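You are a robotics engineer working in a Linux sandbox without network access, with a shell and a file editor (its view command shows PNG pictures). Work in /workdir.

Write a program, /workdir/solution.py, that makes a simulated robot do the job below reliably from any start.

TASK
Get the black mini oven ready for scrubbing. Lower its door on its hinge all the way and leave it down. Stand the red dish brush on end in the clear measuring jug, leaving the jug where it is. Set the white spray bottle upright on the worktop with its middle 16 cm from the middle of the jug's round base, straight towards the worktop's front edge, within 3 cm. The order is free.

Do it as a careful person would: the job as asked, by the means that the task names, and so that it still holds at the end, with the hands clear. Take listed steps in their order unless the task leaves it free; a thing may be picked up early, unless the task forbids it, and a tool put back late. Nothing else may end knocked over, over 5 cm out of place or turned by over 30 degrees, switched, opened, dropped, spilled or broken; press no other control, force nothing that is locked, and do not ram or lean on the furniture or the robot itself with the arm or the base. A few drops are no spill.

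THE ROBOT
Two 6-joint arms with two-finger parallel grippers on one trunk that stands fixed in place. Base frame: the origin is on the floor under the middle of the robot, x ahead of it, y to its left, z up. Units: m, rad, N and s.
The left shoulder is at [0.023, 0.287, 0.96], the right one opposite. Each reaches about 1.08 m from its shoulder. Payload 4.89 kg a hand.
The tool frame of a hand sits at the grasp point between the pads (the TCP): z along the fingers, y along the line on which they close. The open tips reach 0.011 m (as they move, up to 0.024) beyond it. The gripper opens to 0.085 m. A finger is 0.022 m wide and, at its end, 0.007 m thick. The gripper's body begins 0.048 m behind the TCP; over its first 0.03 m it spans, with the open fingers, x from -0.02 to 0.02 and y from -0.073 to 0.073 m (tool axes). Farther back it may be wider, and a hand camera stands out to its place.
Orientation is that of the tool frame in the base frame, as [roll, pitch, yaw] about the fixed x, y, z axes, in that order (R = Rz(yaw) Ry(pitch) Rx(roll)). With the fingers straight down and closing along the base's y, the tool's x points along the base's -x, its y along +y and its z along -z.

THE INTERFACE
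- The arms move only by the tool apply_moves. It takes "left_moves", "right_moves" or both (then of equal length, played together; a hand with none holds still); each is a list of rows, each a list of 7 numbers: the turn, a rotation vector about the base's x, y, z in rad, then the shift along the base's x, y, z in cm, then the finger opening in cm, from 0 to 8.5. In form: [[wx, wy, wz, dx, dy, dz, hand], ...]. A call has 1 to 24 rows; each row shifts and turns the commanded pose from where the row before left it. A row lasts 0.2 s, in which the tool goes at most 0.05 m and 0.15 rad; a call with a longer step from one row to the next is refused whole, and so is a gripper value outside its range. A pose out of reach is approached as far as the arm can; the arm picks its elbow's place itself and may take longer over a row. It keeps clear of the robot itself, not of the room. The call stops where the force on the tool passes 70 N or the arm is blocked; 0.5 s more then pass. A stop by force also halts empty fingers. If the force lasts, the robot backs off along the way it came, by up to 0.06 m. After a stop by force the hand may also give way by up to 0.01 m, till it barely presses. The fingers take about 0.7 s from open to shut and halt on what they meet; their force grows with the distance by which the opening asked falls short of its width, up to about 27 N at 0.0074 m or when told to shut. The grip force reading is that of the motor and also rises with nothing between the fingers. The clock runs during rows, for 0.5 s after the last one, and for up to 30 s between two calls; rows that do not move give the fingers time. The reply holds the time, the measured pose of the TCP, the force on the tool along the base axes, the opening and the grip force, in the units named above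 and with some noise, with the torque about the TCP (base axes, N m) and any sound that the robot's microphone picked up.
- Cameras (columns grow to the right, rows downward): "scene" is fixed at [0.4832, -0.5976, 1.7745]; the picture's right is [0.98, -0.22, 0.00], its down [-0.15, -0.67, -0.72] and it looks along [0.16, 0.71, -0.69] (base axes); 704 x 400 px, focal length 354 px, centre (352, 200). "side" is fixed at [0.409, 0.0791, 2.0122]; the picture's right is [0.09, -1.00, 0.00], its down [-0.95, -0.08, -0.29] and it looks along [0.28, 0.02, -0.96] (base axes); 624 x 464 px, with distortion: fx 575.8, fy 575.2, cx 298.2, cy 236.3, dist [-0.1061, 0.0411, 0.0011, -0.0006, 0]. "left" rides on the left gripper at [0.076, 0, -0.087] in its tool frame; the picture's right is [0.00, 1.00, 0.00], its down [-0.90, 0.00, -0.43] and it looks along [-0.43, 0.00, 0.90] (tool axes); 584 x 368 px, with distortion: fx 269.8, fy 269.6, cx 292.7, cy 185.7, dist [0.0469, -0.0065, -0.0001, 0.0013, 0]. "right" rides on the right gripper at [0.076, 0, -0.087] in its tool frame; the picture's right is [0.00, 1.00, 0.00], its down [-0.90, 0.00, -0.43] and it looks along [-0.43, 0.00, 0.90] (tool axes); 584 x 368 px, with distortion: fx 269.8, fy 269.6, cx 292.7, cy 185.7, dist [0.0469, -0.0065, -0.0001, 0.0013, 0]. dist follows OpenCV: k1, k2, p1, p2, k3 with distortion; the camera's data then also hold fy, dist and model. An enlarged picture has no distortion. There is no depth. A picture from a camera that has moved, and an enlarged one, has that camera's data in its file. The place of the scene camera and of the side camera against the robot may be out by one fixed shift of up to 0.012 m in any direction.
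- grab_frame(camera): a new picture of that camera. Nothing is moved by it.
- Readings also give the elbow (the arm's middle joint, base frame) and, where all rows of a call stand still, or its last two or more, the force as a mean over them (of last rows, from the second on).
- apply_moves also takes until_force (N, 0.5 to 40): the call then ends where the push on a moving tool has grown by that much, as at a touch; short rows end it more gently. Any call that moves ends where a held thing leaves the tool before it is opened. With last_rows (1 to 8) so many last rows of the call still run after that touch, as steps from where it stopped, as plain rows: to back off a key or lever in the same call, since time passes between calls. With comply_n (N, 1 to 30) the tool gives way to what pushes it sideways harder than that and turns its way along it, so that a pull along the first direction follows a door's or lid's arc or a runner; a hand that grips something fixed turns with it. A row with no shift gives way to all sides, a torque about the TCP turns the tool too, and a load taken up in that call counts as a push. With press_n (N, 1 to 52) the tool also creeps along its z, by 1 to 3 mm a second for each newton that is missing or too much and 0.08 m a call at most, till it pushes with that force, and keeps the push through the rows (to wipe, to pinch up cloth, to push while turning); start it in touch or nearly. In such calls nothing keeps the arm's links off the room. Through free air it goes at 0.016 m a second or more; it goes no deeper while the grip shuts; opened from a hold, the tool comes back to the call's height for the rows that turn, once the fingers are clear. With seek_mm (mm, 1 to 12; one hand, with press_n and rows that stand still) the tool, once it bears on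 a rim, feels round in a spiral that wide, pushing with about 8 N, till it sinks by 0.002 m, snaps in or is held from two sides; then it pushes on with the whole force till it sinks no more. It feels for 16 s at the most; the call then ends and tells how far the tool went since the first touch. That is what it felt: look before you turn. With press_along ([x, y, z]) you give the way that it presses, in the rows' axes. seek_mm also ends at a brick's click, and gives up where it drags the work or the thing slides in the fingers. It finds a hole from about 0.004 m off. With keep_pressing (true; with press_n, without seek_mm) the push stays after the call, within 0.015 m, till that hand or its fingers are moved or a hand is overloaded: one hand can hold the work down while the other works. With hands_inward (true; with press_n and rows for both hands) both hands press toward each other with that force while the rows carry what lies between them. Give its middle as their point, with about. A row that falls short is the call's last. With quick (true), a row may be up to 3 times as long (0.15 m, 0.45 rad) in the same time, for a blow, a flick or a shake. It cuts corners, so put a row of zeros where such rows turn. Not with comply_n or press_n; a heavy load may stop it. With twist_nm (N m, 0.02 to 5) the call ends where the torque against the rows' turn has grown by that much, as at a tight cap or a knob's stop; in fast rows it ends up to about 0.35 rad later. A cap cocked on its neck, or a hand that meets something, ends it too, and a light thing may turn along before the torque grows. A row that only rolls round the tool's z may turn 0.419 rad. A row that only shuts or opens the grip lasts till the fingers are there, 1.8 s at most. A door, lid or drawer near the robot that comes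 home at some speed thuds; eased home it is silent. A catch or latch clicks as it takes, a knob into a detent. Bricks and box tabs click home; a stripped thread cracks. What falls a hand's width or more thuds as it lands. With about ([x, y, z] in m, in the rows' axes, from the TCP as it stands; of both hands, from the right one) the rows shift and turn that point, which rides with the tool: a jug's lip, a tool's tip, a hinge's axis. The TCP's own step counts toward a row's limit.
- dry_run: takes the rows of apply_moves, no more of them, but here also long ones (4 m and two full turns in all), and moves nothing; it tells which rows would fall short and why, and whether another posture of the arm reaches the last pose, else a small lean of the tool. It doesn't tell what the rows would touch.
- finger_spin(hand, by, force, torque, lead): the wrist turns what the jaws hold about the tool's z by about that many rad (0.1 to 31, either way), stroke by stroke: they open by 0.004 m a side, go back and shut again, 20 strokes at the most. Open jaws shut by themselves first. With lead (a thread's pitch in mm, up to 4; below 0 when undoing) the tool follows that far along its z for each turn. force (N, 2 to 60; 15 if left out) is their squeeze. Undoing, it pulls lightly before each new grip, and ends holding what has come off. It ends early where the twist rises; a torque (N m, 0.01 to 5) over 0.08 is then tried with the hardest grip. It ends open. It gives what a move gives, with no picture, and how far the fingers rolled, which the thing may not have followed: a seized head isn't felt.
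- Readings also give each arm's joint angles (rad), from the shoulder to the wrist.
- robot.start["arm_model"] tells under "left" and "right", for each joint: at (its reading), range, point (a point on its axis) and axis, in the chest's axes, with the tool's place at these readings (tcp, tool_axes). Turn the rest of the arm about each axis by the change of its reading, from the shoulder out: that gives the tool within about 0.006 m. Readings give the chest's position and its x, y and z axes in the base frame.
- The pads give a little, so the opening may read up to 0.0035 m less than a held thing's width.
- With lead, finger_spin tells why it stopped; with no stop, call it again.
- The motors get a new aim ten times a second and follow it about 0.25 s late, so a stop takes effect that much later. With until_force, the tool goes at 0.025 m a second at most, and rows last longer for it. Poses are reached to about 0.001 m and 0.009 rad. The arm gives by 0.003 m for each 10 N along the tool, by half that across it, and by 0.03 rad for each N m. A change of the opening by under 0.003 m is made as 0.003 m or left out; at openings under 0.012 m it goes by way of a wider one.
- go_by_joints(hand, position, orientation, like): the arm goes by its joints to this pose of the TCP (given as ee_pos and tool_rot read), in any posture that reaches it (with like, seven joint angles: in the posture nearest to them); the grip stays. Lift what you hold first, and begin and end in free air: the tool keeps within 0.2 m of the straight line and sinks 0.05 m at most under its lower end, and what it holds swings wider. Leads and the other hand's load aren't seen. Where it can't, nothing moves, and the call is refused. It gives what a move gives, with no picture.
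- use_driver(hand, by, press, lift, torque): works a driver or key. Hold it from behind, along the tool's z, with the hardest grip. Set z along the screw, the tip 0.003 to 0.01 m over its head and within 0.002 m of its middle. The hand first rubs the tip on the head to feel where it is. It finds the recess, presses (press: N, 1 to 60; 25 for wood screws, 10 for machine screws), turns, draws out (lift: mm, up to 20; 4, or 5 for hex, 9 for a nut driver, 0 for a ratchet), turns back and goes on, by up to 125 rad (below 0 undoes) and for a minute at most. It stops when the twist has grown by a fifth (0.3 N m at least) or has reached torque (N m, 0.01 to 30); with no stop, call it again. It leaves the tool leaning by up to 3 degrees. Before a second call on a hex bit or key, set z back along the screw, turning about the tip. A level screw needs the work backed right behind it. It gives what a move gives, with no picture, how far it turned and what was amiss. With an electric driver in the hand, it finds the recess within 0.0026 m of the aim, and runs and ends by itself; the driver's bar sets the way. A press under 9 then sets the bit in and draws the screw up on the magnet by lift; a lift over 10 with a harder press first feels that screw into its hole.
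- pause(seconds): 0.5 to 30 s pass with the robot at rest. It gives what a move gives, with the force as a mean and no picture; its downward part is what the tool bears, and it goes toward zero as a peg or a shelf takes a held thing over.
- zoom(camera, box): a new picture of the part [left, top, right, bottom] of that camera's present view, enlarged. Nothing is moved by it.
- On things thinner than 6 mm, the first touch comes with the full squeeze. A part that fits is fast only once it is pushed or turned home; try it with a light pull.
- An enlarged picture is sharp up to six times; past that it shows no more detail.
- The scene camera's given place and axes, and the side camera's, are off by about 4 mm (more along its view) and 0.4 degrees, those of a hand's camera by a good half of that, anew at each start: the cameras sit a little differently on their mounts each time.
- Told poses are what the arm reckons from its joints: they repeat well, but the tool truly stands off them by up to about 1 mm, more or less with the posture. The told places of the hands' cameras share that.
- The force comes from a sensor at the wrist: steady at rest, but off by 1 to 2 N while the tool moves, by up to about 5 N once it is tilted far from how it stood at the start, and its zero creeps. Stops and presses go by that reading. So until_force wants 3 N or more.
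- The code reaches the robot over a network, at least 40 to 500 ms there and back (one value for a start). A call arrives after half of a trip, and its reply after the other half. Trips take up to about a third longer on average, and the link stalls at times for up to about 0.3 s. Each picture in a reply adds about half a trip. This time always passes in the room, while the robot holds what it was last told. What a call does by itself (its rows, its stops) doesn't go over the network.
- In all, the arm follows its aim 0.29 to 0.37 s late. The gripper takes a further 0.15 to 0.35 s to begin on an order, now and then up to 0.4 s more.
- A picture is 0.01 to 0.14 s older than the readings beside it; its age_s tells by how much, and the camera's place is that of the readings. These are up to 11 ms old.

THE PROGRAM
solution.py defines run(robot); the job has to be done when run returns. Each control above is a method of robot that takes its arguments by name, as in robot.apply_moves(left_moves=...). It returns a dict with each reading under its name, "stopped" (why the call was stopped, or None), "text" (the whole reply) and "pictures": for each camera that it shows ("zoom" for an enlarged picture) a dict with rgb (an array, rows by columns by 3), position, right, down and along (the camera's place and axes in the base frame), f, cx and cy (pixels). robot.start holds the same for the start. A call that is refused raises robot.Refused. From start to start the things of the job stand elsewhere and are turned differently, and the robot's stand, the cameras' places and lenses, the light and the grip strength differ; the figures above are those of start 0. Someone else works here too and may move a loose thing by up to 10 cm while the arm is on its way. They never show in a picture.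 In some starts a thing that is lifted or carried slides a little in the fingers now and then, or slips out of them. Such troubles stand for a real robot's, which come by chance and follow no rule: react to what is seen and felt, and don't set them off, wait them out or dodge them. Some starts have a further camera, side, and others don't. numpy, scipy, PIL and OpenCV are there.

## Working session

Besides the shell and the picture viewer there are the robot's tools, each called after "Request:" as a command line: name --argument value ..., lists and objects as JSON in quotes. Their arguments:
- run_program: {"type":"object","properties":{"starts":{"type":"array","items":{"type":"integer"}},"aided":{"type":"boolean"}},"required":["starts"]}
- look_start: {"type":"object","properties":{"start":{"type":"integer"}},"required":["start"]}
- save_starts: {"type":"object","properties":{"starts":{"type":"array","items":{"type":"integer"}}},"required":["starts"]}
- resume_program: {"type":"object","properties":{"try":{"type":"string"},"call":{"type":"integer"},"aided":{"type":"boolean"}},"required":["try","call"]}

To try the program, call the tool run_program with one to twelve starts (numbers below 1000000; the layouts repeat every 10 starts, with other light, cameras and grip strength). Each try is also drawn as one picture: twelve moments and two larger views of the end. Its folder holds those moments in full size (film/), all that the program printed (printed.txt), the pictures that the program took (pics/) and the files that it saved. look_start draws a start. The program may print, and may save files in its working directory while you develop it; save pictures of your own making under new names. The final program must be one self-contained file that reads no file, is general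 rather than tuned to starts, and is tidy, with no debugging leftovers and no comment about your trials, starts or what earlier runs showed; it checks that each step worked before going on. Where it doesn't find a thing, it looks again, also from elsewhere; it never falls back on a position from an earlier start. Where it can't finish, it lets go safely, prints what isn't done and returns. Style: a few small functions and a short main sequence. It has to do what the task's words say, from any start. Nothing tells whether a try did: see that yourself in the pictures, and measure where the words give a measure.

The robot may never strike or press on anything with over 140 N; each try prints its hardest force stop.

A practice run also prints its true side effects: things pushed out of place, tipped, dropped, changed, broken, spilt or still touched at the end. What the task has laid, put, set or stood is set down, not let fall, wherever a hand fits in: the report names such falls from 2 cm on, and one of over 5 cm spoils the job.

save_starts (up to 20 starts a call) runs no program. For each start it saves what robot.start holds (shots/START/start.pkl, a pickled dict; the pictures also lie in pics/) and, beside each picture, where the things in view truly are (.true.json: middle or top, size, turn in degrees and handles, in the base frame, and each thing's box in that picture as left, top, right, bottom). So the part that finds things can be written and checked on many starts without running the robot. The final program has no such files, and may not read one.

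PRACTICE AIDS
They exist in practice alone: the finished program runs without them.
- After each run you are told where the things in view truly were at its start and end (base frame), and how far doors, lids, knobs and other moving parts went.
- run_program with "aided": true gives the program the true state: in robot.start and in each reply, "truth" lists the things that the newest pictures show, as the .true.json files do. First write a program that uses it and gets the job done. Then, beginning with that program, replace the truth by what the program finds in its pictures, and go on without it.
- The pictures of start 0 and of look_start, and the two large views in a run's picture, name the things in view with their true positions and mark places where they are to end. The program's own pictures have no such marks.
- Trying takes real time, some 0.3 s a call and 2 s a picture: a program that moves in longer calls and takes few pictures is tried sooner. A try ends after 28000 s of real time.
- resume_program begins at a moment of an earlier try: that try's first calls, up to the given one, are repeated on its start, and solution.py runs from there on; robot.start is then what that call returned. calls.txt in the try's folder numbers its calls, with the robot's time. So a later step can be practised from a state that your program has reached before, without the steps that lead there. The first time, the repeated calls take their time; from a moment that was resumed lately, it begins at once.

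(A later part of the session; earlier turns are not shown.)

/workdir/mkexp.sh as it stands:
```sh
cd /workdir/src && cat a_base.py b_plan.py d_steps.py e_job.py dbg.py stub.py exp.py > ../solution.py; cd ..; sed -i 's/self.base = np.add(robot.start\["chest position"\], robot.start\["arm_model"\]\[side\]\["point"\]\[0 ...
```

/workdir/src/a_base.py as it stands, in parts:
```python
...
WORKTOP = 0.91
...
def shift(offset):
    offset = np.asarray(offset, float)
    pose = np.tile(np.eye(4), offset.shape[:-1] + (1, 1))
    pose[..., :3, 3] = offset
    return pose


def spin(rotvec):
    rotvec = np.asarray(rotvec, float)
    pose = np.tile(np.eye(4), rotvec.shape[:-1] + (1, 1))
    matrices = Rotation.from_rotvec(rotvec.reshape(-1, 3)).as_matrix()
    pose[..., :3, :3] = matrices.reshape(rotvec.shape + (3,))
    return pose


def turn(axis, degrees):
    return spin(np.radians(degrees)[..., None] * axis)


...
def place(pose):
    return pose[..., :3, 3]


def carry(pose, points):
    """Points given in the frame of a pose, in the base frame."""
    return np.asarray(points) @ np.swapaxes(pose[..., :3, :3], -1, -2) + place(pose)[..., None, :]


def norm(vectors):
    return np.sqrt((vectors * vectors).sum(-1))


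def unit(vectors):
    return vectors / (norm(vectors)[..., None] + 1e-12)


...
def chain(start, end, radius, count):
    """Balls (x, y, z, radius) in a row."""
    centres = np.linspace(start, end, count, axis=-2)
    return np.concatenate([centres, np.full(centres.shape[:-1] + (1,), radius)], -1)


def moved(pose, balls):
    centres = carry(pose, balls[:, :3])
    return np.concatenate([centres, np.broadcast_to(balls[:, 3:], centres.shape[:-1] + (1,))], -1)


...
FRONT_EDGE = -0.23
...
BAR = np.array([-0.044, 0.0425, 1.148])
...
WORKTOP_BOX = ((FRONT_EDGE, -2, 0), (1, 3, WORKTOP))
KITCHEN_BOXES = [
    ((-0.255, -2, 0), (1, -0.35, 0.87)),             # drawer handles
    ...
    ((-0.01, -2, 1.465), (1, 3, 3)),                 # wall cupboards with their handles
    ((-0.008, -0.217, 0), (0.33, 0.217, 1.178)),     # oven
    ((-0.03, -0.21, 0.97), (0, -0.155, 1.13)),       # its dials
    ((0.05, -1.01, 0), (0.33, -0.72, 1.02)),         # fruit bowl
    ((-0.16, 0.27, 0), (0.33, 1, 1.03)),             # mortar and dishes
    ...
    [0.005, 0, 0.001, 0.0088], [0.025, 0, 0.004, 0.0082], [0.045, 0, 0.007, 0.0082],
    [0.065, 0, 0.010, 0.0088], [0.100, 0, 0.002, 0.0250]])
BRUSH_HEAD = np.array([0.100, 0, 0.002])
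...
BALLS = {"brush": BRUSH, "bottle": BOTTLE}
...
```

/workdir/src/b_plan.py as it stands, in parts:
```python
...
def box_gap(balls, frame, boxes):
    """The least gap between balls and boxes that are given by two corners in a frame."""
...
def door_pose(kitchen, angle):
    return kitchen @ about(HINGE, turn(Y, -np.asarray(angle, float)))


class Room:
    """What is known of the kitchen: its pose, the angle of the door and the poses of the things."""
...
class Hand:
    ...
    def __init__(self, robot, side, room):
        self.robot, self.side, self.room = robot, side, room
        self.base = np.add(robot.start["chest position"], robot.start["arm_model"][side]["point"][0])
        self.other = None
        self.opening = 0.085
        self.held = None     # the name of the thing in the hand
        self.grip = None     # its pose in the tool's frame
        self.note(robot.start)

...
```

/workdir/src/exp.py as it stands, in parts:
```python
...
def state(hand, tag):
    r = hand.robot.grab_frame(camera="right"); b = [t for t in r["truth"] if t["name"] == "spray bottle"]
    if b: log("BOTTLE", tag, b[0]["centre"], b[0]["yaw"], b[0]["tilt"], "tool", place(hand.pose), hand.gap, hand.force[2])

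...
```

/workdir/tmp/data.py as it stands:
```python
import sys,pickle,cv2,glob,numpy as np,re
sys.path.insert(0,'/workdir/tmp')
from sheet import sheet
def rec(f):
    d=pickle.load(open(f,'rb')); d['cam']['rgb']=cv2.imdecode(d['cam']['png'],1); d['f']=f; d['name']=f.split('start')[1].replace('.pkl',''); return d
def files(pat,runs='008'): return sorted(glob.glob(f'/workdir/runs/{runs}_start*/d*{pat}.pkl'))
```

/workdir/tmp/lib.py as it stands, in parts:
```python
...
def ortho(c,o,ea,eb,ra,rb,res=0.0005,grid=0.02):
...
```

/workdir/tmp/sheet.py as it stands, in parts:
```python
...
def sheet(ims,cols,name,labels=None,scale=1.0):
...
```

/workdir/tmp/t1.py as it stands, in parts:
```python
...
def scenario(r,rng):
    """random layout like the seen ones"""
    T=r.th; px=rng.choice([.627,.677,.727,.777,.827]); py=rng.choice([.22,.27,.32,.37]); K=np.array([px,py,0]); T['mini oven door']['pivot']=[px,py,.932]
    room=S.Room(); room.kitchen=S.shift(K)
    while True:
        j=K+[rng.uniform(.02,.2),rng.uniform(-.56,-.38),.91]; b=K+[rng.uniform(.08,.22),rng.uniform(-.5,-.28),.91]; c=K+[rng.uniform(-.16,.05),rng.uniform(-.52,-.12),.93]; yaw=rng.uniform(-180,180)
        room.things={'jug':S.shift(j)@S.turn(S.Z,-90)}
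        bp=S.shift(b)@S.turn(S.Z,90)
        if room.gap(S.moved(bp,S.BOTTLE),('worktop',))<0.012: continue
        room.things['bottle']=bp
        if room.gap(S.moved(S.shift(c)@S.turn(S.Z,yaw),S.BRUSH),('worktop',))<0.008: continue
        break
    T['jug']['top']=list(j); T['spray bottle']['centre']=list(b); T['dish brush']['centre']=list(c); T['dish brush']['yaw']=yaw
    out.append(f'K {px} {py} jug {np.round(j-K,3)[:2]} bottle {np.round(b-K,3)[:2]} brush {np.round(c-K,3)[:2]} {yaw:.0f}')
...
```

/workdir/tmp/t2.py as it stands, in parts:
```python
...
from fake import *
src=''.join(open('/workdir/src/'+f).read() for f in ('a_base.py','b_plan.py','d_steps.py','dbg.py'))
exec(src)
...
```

View /workdir/tmp/s.png

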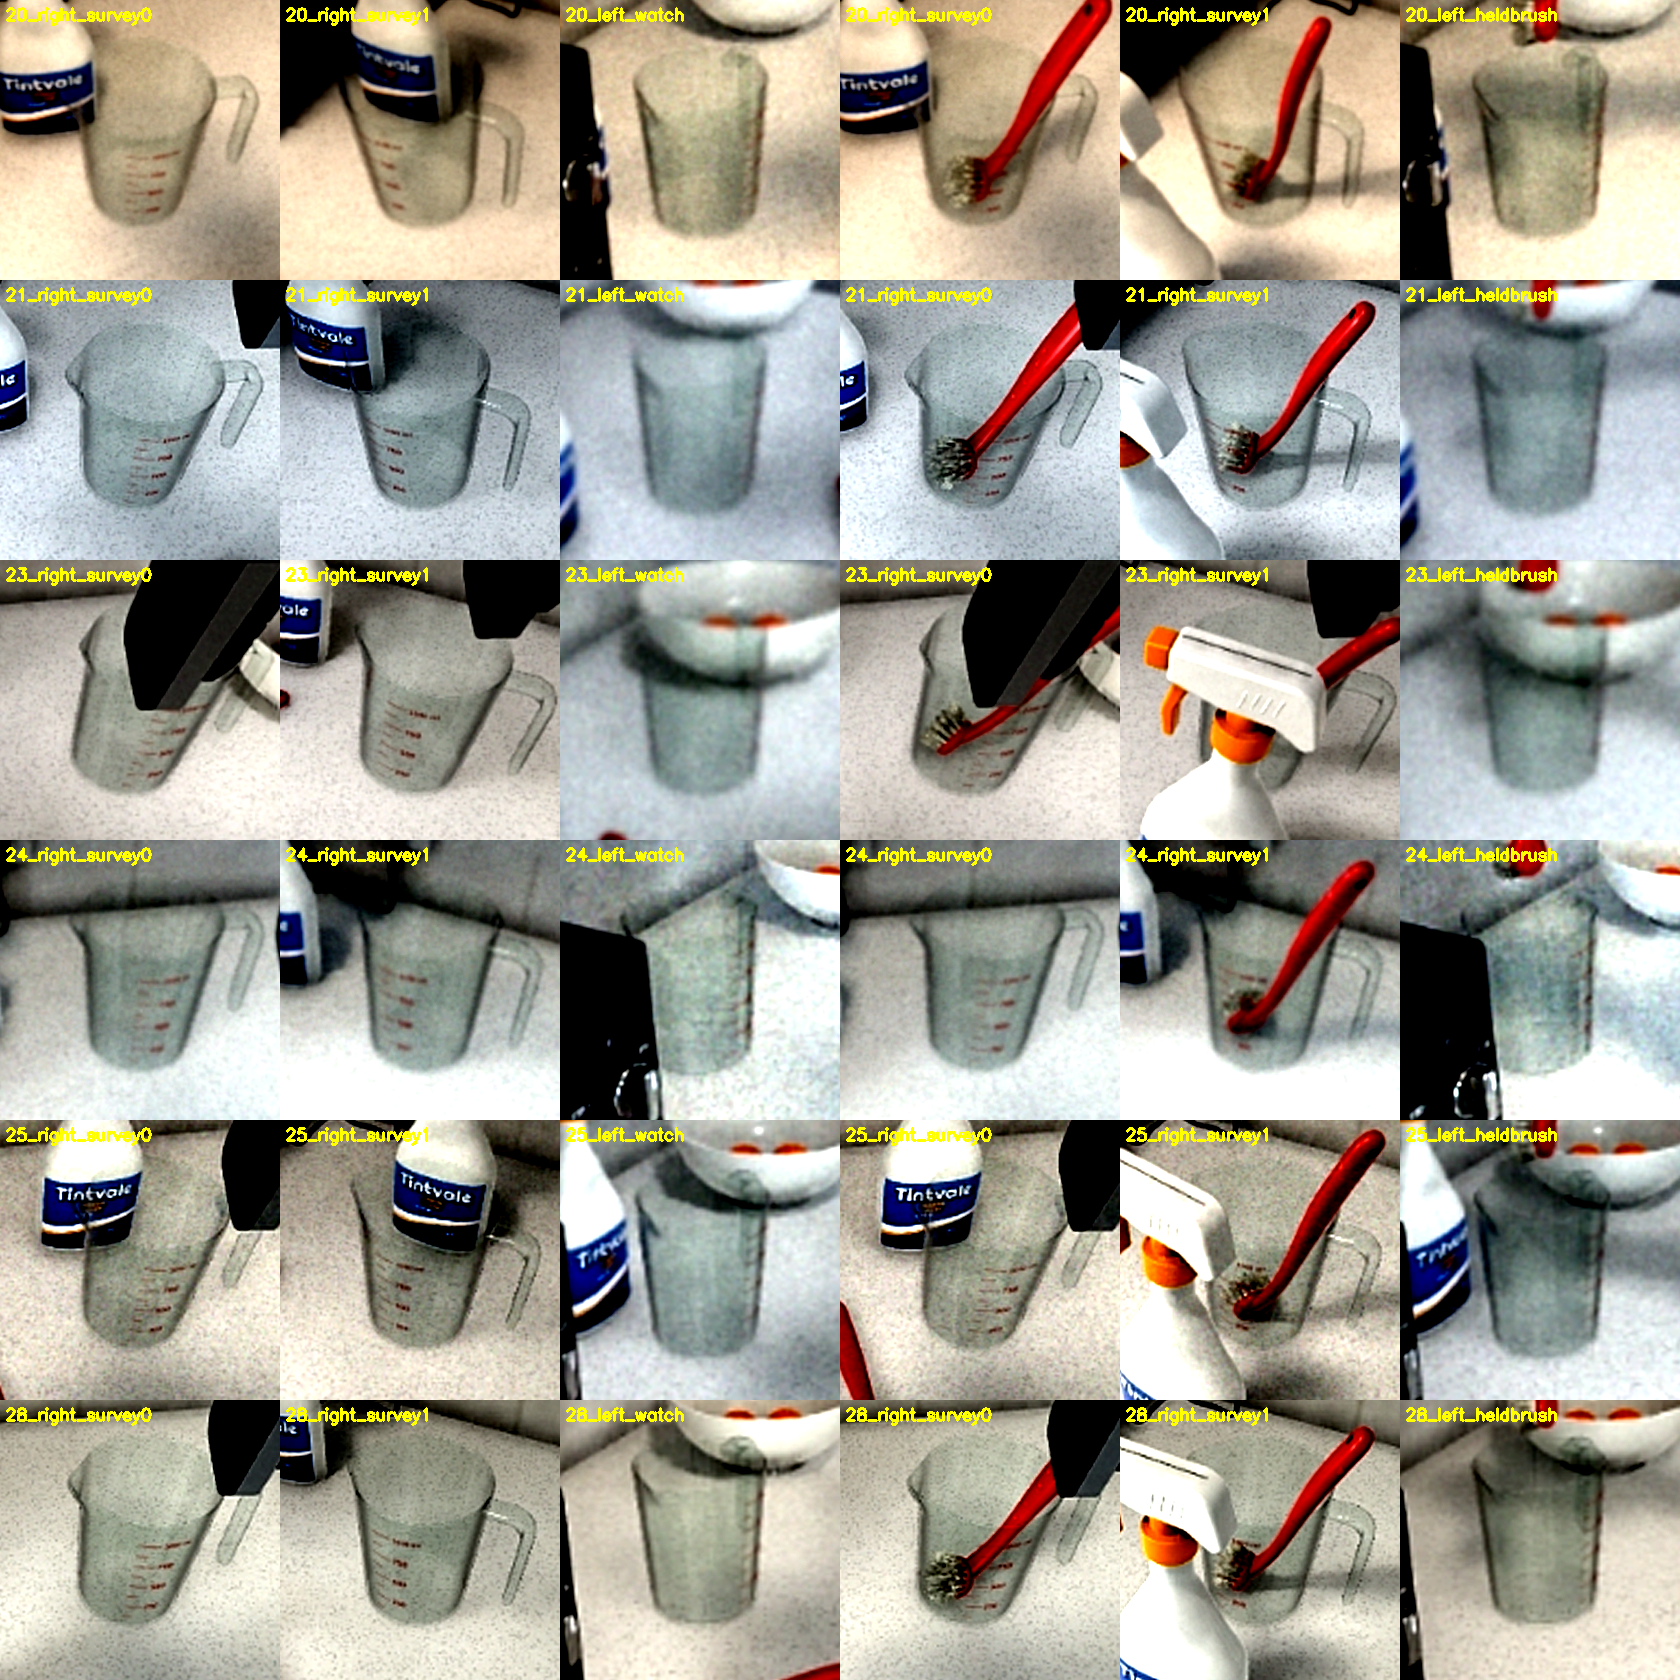

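```bash
cd /workdir && cat > src/c_vision.py <<'EOF'


# ---------------------------------------------------------------- what the things look like

RED, ORANGE, BLUE, LIGHT = range(4)


def skin(colour, stations, across, count, around=12, squareness=2.0):
    """Patches (place, outward area, colour) of a tube; a station is its middle and two half widths."""
    stations = np.array(stations, float)
    run = np.r_[0, norm(np.diff(stations, axis=0)).cumsum()]
    rings = np.array([np.interp(np.linspace(0, run[-1], count + 1), run, column) for column in stations.T]).T
    angles = np.linspace(0, 2 * np.pi, around + 1)
    circle = np.array([np.cos(angles), np.sin(angles)]).T
    circle /= (abs(circle) ** squareness).sum(-1, keepdims=True) ** (1 / squareness)
    mesh = rings[:, None, :3] + (rings[:, None, 3:] * circle) @ np.array(across)
    a, b, c, d = mesh[:-1, :-1], mesh[:-1, 1:], mesh[1:, 1:], mesh[1:, :-1]
    patches = [(a + b + c + d) / 4, np.cross(c - a, d - b) / 2, np.full((count, around, 1), colour)]
    return np.concatenate(patches, -1).reshape(-1, 7)


def edge(start, end, dark, light, count):
    """Probes along a line, at two distances to its right, where it should be dark and light."""
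    return np.linspace(*([*point, *unit(np.subtract(end, start)), dark, light] for point in (start, end)), count)


def rod(start, end, dark, light, count):
    return np.vstack([edge(start, end, dark, light, count), edge(end, start, dark, light, count)])


BRUSH_SKIN = skin(RED, BRUSH_STATIONS, (Y, Z), 44, 10)
LABEL = skin(BLUE, LABEL_STATIONS, (X, Y), 10, 40, 2.6)
BOTTLE_SKIN = np.vstack([
    LABEL[abs(LABEL[:, 0]) < LABEL_HALF],
    skin(ORANGE, COLLAR_STATIONS, (X, Y), 10, 16),
    skin(ORANGE, TRIGGER_STATIONS, (X, Y), 9, 8, 4),
    skin(ORANGE, NOZZLE_STATIONS, (Y, Z), 6, 12, 5)])
SKINS = {"brush": BRUSH_SKIN, "bottle": BOTTLE_SKIN}
HIDERS = {"brush": [((0.078, -0.02, -0.02), (0.122, 0.02, 0.004))],
          "bottle": [((-0.041, -0.013, 0.243), (0.044, 0.013, 0.269)), ((-0.041, -0.013, 0.231), (-0.018, 0.013, 0.26)),
                     ((-0.012, -0.012, 0.15), (0.012, 0.012, 0.227))]}

JUG_SIDES = np.vstack([np.linspace([0, 0, 0.01, 0, 0, way, 0.047, 0.054], [0, 0, 0.135, 0, 0, way, 0.056, 0.063], 14)
                       for way in (1, -1)])
JUG_FOOT = np.array([[0.049 * np.cos(a), 0.049 * np.sin(a), 0.002, -np.sin(a), np.cos(a), 0, -0.003, 0.003]
                     for a in np.radians(np.arange(100, 241, 8))])
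JUG_HANDLE = rod((0.094, 0, 0.05), (0.097, 0, 0.12), 0.003, 0.012, 10)
BAR_OUTLINE = rod(BAR - 0.115 * Y, BAR + 0.115 * Y, 0.011, 0, 14)
DOOR_OUTLINE = np.vstack([edge((0.003, -0.142, 0.99), (0.003, -0.142, 1.165), -0.008, 0.008, 14),
                          edge((0.003, 0.215, 1.165), (0.003, 0.215, 0.99), -0.008, 0.008, 14)])
OVEN_CORNERS = [(0, 0.215, 1.175), (0, 0.215, 0.927), (0, -0.215, 0.927), (0, -0.215, 1.175)]
KITCHEN_OUTLINE = np.vstack([edge(start, end, -0.004, 0.004, 16) for start, end in zip(OVEN_CORNERS, OVEN_CORNERS[1:])]
                            + [edge((FRONT_EDGE, 0.4, 0.875), (FRONT_EDGE, -0.6, 0.875), 0.005, -0.005, 24)])


# ---------------------------------------------------------------- matching shapes to pictures

class Picture:
    """A hand camera's picture as maps of evidence, from -1 to 1, for each colour, and of log brightness."""

    def __init__(self, data, kitchen=None):
        lens = np.array([[data["f"], 0, data["cx"]], [0, data.get("fy", data["f"]), data["cy"]], [0, 0, 1]])
        self.eye = np.array(data["position"], float)
        self.matrix = lens @ np.array([data["right"], data["down"], data["along"]])
        rgb = cv2.GaussianBlur(np.float32(data["rgb"]), (0, 0), 0.7)
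        lightest = rgb.min(-1)
        white = np.median(rgb[lightest >= np.percentile(lightest, 70)], axis=0)
        rgb = cv2.undistort(rgb / white, lens, np.array(data.get("dist", [0] * 5), float))
        r, g, b = np.moveaxis(rgb, -1, 0)
        top = rgb.max(-1)
        shares = np.array([r - g - 1.5 * (g - b).clip(0), np.minimum(r - g, 1.5 * (g - b)), b - g - 0.5 * (g - r).clip(0)]) / (top + 0.1)
        colours = (shares / np.array([0.24, 0.16, 0.09])[:, None, None] - 1).clip(-0.5, 0.5) * 2
        colours = np.where(colours < 0, colours * (top / 0.25 - 0.7).clip(0, 1), colours)
        if kitchen is not None:
            colours[RED][self.below_worktop(kitchen, top.shape) & (colours[RED] > 0)] = 0
        self.maps = np.float32([*colours, np.log(rgb.mean(-1) + 0.08)])

    def rays(self, columns, rows):
        return np.stack([columns, rows, np.ones_like(rows)], -1) @ np.linalg.inv(self.matrix).T

    def below_worktop(self, kitchen, size):
        """The pixels that look past the worktop's edge, where the cupboard fronts are red too."""
        rays = self.rays(*np.indices(size)[::-1])
        inward = (self.eye - place(kitchen) + rays * (WORKTOP - 0.03 - self.eye[2]) / rays[..., 2:]) @ kitchen[:3, 0]
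        return (rays[..., 2] < 0) & (inward < FRONT_EDGE + 0.01)

    def read(self, kinds, points):
        """The maps' values where these points show, and whether they are in the picture."""
        u, v, depth = np.moveaxis((points - self.eye) @ self.matrix.T, -1, 0)
        columns, rows = ((value / depth.clip(0.01) + 0.5).astype(int) for value in (u, v))
        inside = (depth > 0.01) & (columns > 0) & (columns < self.maps.shape[2]) & (rows > 0) & (rows < self.maps.shape[1])
        return self.maps[kinds, rows * inside, columns * inside] * inside, inside


def outline_match(pictures, poses, outline, contrast, limit=np.inf):
    """How well, up to 1, the pictures show an outline in these poses; steps over the limit do not count."""
    points, along = carry(poses, outline[:, :3]), outline[:, 3:6] @ np.swapaxes(poses[..., :3, :3], -1, -2)
    total = 0
    for picture in pictures:
        right = unit(np.cross(points - picture.eye, along))
        (dark, in_dark), (light, in_light) = (picture.read(LIGHT, points + outline[:, [i]] * right) for i in (6, 7))
        step = (light - dark) * (in_dark & in_light & (abs(light - dark) < limit))
        total = total + (step / np.hypot(step, contrast)).mean(-1)
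    return total / len(pictures)


def patch_sizes(picture, poses, patches):
    """The places of patches, and the solid angles under which a camera sees them."""
    points = carry(poses, patches[:, :3])
    eyes = (picture.eye - place(poses))[..., None, :] @ poses[..., :3, :3]
    towards = eyes - patches[:, :3]
    return points, (towards * patches[:, 3:6]).sum(-1).clip(0) / norm(towards) ** 3


def unhidden(picture, pose, name, room):
    """The patches of a thing that neither its own parts nor the oven hide."""
    patches = SKINS[name]
    points = carry(pose, patches[:, :3])
    towards = unit(picture.eye - points)
    near, far = (chain(points + first * towards, points + last * towards, 0.0, 12) for first, last in ((0.004, 0.05), (0.03, 0.4)))
    return patches[(box_gap(near, pose, HIDERS[name]) > 0) & (box_gap(far, room.kitchen, [OVEN_BOX]) > 0)]


def colour_match(views, poses):
    """How much of their colours the patches find in these poses, and how much they cover in all."""
    found = covered = 0
    for picture, patches, weight in views:
        points, sizes = patch_sizes(picture, poses, patches)
        values, inside = picture.read(patches[:, 6].astype(int), points)
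        found, covered = found + weight * (sizes * values).sum(-1), covered + weight * (sizes * inside).sum(-1)
    return found, covered + 1e-9


def refine(score, pose, frame, spread, rounds=10):
    """The best pose near this one. The spread is that of turns (rad) and shifts (m) along a frame's axes."""
    random = np.random.default_rng(0)
    spread = np.array(spread, float)
    middle, scatter = np.zeros(6), np.eye(6)
    for _ in range(rounds):
        steps = np.vstack([middle, random.multivariate_normal(middle, scatter, 79)])
        poses = frame @ shift(steps[:, 3:] * spread[3:]) @ spin(steps[:, :3] * spread[:3]) @ np.linalg.inv(frame) @ pose
        order = (0.003 * (steps[:, spread > 0] ** 2).sum(-1) - score(poses)).argsort()[:10]
        offsets = steps[order] - middle
        middle, scatter = steps[order[:5]].mean(0), 0.15 * scatter + 0.7 * offsets.T @ offsets / len(offsets)
    return poses[order[0]]


def settled(name, poses):
    """The poses lowered or raised until the thing rests on the worktop."""
    balls = moved(poses, BALLS[name])
    return shift((WORKTOP - (balls[..., 2] - balls[..., 3]).min(-1))[..., None] * Z) @ poses


def fit_thing(pictures, room, name, pose, frame, spread, rest=True):
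    """A coloured thing's best pose near a guess, the share of it that matches, and how much of it shows."""
    put = (lambda poses: settled(name, poses)) if rest else (lambda poses: poses)
    for scale in (1, 0.35):
        views = [(picture, unhidden(picture, pose, name, room), norm(picture.eye - carry(pose, [MIDDLES[name]])[0])) for picture in pictures]
        size = colour_match(views, pose)[1] + 1e-4
        pose = put(refine(lambda poses: colour_match(views, put(poses))[0] / size, pose, frame, scale * np.array(spread), 7))
    found, covered = colour_match(views, pose)
    return pose, found / covered, found


MIDDLES = {"brush": np.zeros(3), "bottle": 0.135 * Z}
EOF
python3 - <<'EOF'
a=open('/workdir/src/a_base.py').read()
a=a.replace('''KITCHEN_BOXES = [''','''OVEN_BOX = ((-0.008, -0.217, 0), (0.33, 0.217, 1.178))
KITCHEN_BOXES = [
    OVEN_BOX,
    ((-0.03, -0.21, 0.97), (0, -0.155, 1.13)),       # its dials''').replace('''    ((-0.008, -0.217, 0), (0.33, 0.217, 1.178)),     # oven
    ((-0.03, -0.21, 0.97), (0, -0.155, 1.13)),       # its dials
''','')
a=a.replace('''    [0.065, 0, 0.010, 0.0088], [0.100, 0, 0.002, 0.0250]])''','''    [0.065, 0, 0.010, 0.0088], [0.100, 0, 0.000, 0.0195], [0.112, 0, 0.010, 0.0095],
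    [0.118, 0, -0.012, 0.007], [0.082, 0, -0.012, 0.007], [0.100, 0.018, -0.012, 0.007], [0.100, -0.018, -0.012, 0.007],
    [0.100, 0.013, 0.010, 0.008], [0.100, -0.013, 0.010, 0.008]])''')
open('/workdir/src/a_base.py','w').write(a)
EOF
cat > src/params.py <<'EOF'

BRUSH_STATIONS = [(-0.125, 0, -0.013, 0.002, 0.002), (-0.119, 0, -0.0125, 0.008, 0.005), (-0.10, 0, -0.0105, 0.0105, 0.007), (-0.07, 0, -0.0075, 0.0118, 0.008),
    (-0.04, 0, -0.0045, 0.0112, 0.0075), (0, 0, 0, 0.009, 0.006), (0.04, 0, 0.006, 0.008, 0.006), (0.075, 0, 0.011, 0.010, 0.006),
    (0.088, 0, 0.012, 0.018, 0.007), (0.10, 0, 0.012, 0.021, 0.007), (0.113, 0, 0.012, 0.017, 0.007), (0.121, 0, 0.012, 0.002, 0.002)]
LABEL_STATIONS = [(0, 0, 0.01, 0.052, 0.029), (0, 0, 0.098, 0.052, 0.029)]
LABEL_HALF = 0.044
COLLAR_STATIONS = [(0, 0, 0.209, 0.0165, 0.0165), (0, 0, 0.227, 0.0165, 0.0165), (0, 0, 0.229, 0.01, 0.01), (0, 0, 0.239, 0.01, 0.01)]
TRIGGER_STATIONS = [(0.042, 0, 0.2, 0.003, 0.006), (0.038, 0, 0.22, 0.004, 0.007), (0.032, 0, 0.245, 0.004, 0.007)]
NOZZLE_STATIONS = [(0.045, 0, 0.258, 0.009, 0.009), (0.058, 0, 0.258, 0.009, 0.009), (0.059, 0, 0.258, 0, 0)]
EOF
cat > tmp/V.py <<'EOF'
import sys; sys.path.insert(0,'/workdir/tmp')
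from data import *
import os
exec(''.join(open('/workdir/src/'+f).read() for f in ('a_base.py','b_plan.py','params.py','c_vision.py','d_steps.py') if os.path.exists('/workdir/src/'+f)))
np.set_printoptions(precision=4, suppress=True, linewidth=200)
log=lambda *a:None
def room_of(d):
    room=Room(); room.kitchen=shift([*d['truth']['mini oven door']['pivot'][:2],0]); room.door=d['truth']['mini oven door']['now']; return room
def true_pose(d,name):
    T=d['truth']
    if name=='brush': b=T['dish brush']; return shift(b['centre'])@turn(Z,b['yaw'])
    if name=='bottle': b=T['spray bottle']; return shift([*b['centre'][:2],b['centre'][2]-0.135])@turn(Z,b['yaw']+180)@shift([-0.0035,0,0])
    b=T['jug']; return shift([*b['top'][:2],WORKTOP])@turn(Z,b['yaw'])
def pic(d): return Picture(d['cam'],room_of(d).kitchen)
def und(d):
    c=d['cam']; K=np.array([[c['f'],0,c['cx']],[0,c.get('fy',c['f']),c['cy']],[0,0,1]]); return cv2.undistort(c['rgb'][:,:,::-1].copy(),K,np.array(c.get('dist',[0]*5),float))
def uv(p,P):
    q=(P-p.eye)@p.matrix.T; return q[...,:2]/np.maximum(q[...,2:],0.01)
def dots(im,p,P,col,s=1,r=1):
    for u,v in uv(p,P).reshape(-1,2):
        if abs(u)<3000 and abs(v)<3000: cv2.circle(im,(int((u+0.5)*s),int((v+0.5)*s)),r,col,-1)
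def draw_outline(im,p,pose,o,s=1):
    P=carry(pose,o[:,:3]); right=unit(np.cross(P-p.eye,o[:,3:6]@pose[:3,:3].T))
    dots(im,p,P+o[:,[6]]*right,(0,0,255),s); dots(im,p,P+o[:,[7]]*right,(0,200,0),s)
def draw_skin(im,p,pose,name,room,s=1):
    pa=unhidden(p,pose,name,room); P,w=patch_sizes(p,pose,pa); dots(im,p,P[w>0],(0,255,0),s,1 if s>1 else 0)
EOF
cat > tmp/v1.py <<'EOF'
from V import *
ims=[]
for pat,s in (('left_first',20),('right_first',23),('left_oven',28),('right_survey0',21),('left_watch',29),('left_side',29)):
    d=rec([f for f in files(pat) if f'start{s}' in f][0]); p=pic(d); room=room_of(d); S=1.5
    im=cv2.resize(und(d),None,fx=S,fy=S,interpolation=cv2.INTER_CUBIC)
    draw_outline(im,p,room.kitchen,KITCHEN_OUTLINE,S); draw_outline(im,p,door_pose(room.kitchen,room.door),BAR_OUTLINE if room.door<10 else DOOR_OUTLINE,S)
    j=true_pose(d,'jug'); draw_outline(im,p,shift(place(j)),np.vstack([JUG_SIDES,JUG_FOOT]),S); draw_outline(im,p,j,JUG_HANDLE,S)
    ims.append(im)
sheet(ims,2,'s.png')
EOF
cd tmp && python3 v1.py
```

```text
(no output)
```

View /workdir/tmp/s.png

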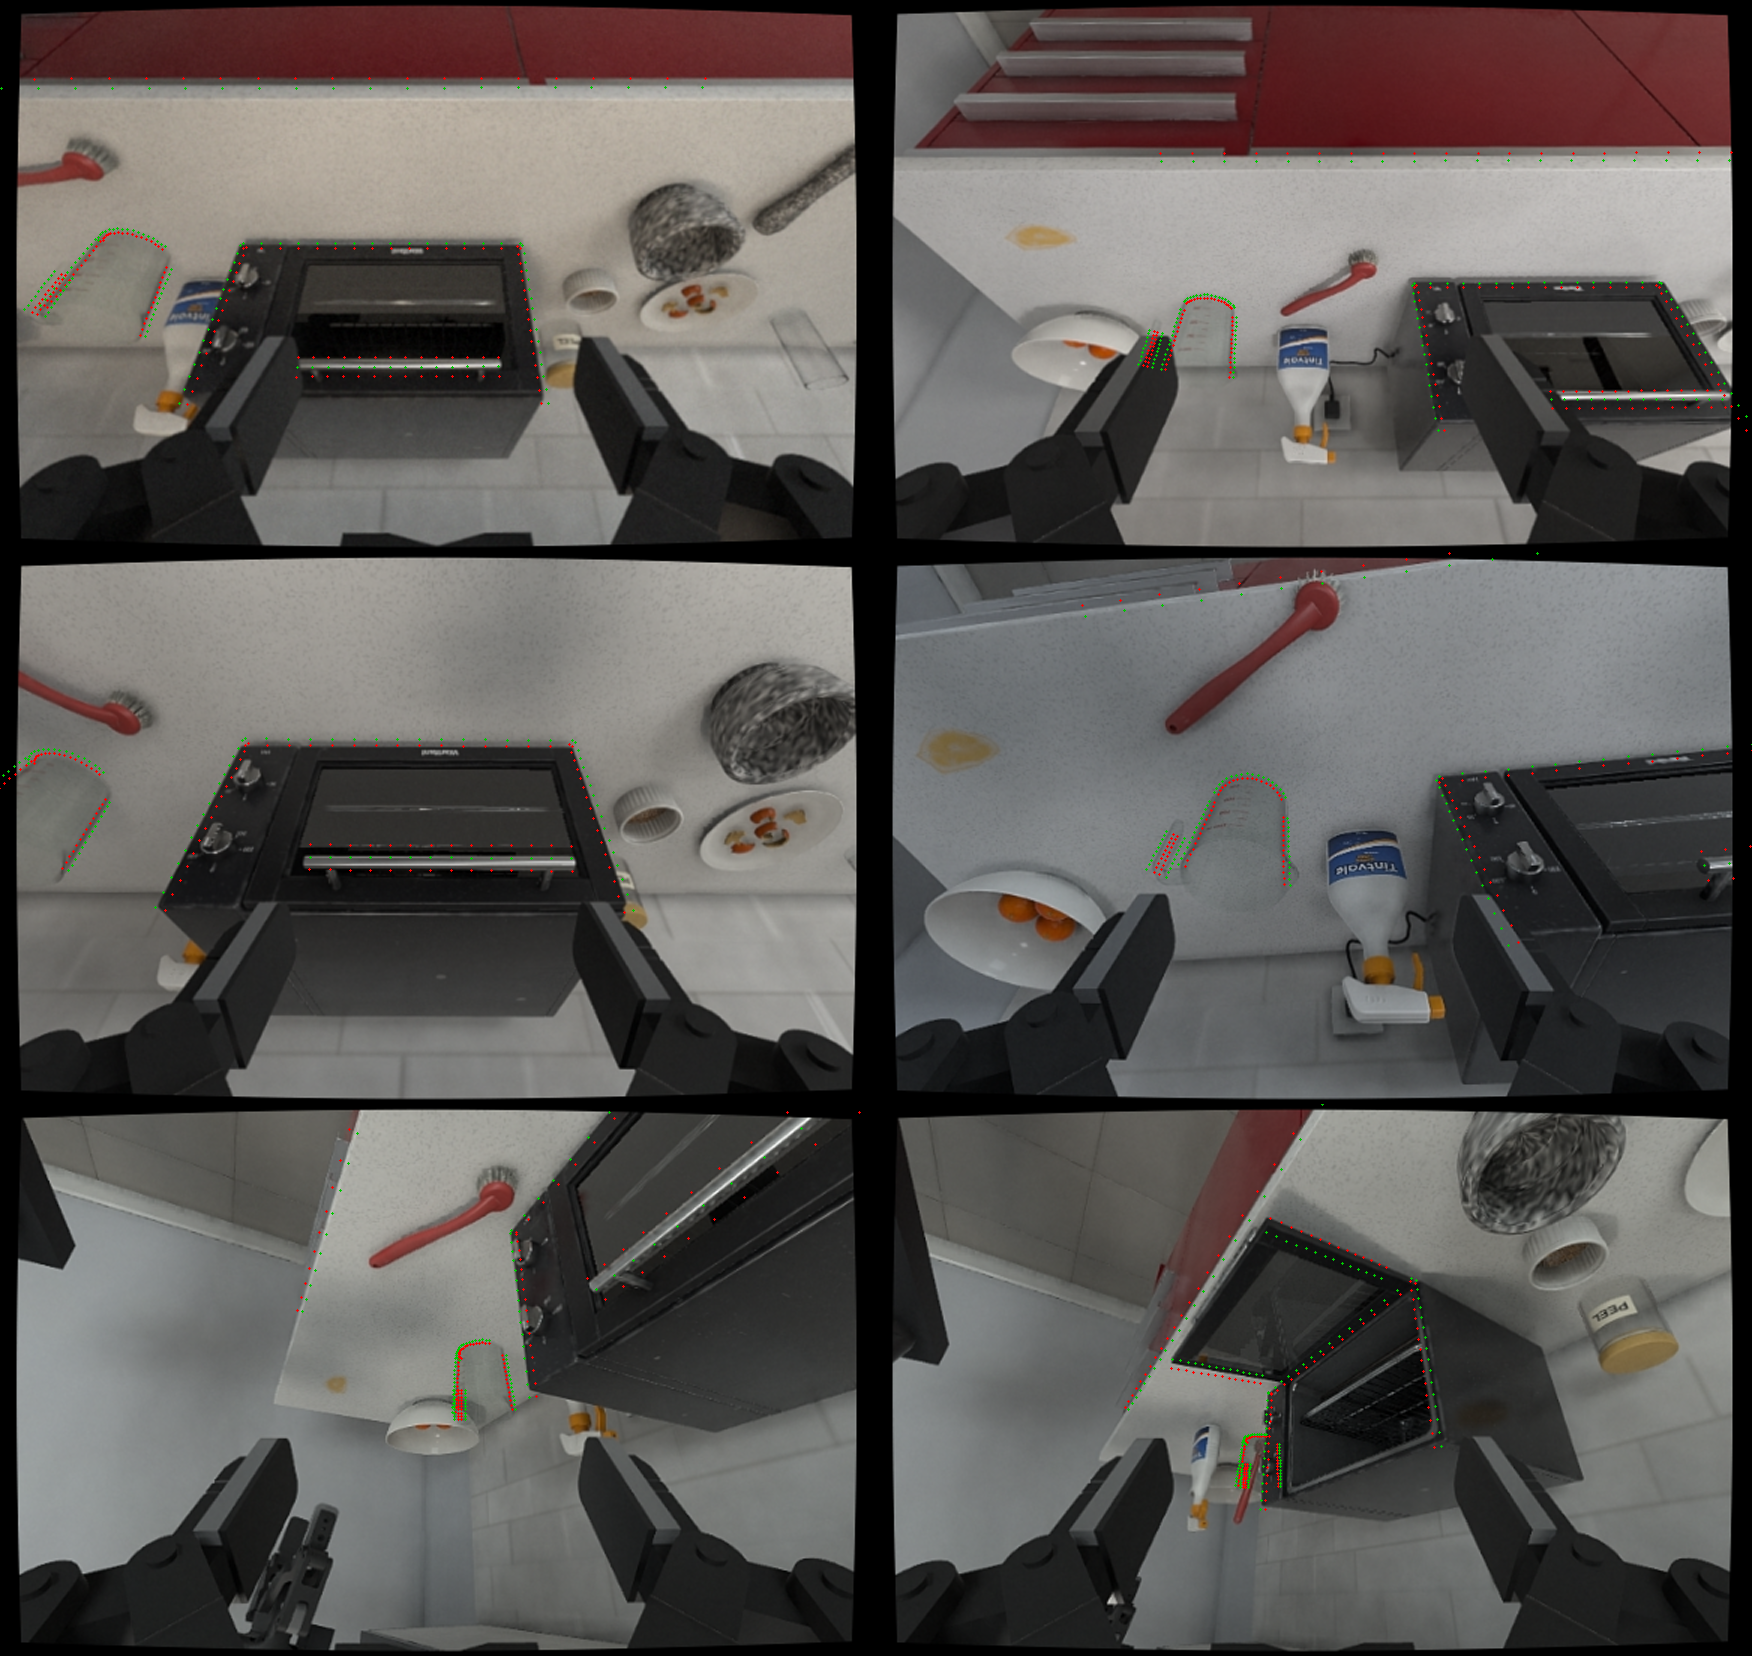

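```bash
cd /workdir && python3 - <<'EOF'
c=open('src/c_vision.py').read()
c=c.replace("1.165), -0.008, 0.008, 14)","1.165), 0.006, -0.006, 14)").replace("0.99), -0.008, 0.008, 14)","0.99), 0.006, -0.006, 14)")
c=c.replace('''zip(OVEN_CORNERS, OVEN_CORNERS[1:])]
                            + [edge((FRONT_EDGE, 0.4, 0.875), (FRONT_EDGE, -0.6, 0.875), 0.005, -0.005, 24)])''','''zip(OVEN_CORNERS, OVEN_CORNERS[1:])])''')
open('src/c_vision.py','w').write(c)
EOF
cat > tmp/v2.py <<'EOF'
from V import *
from lib import ortho
ims=[]
def grid_ortho(d,name,ea,eb,ra,rb,off=(0,0,0),res=0.0004):
    P=true_pose(d,name); return ortho(d['cam'],carry(P,[off])[0],P[:3,:3]@ea,P[:3,:3]@eb,ra,rb,res,0.01)
for s,tag,i in ((21,'survey0',-1),(29,'survey1',-1),(28,'survey0',0),(21,'survey0',0)):
    d=rec([f for f in files(tag) if f'start{s}' in f][i])
    ims.append(grid_ortho(d,'bottle',X,Z,(-0.07,0.07),(0.0,0.29),(0,0.012,0)))
sheet(ims,4,'s.png')
a=cv2.imread('s.png')
ims=[]
for s in (21,29):
    d=rec([f for f in files('survey0') if f'start{s}' in f][0]); ims.append(grid_ortho(d,'brush',X,Y,(-0.14,0.14),(-0.04,0.04),(0,0,0.003)))
sheet(ims,2,'s.png'); b=cv2.imread('s.png'); w=min(a.shape[1],b.shape[1]); cv2.imwrite('s.png',np.vstack([a[:,:w],b[:,:w]]))
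EOF
cd tmp && python3 v2.py
```

```text
(no output)
```

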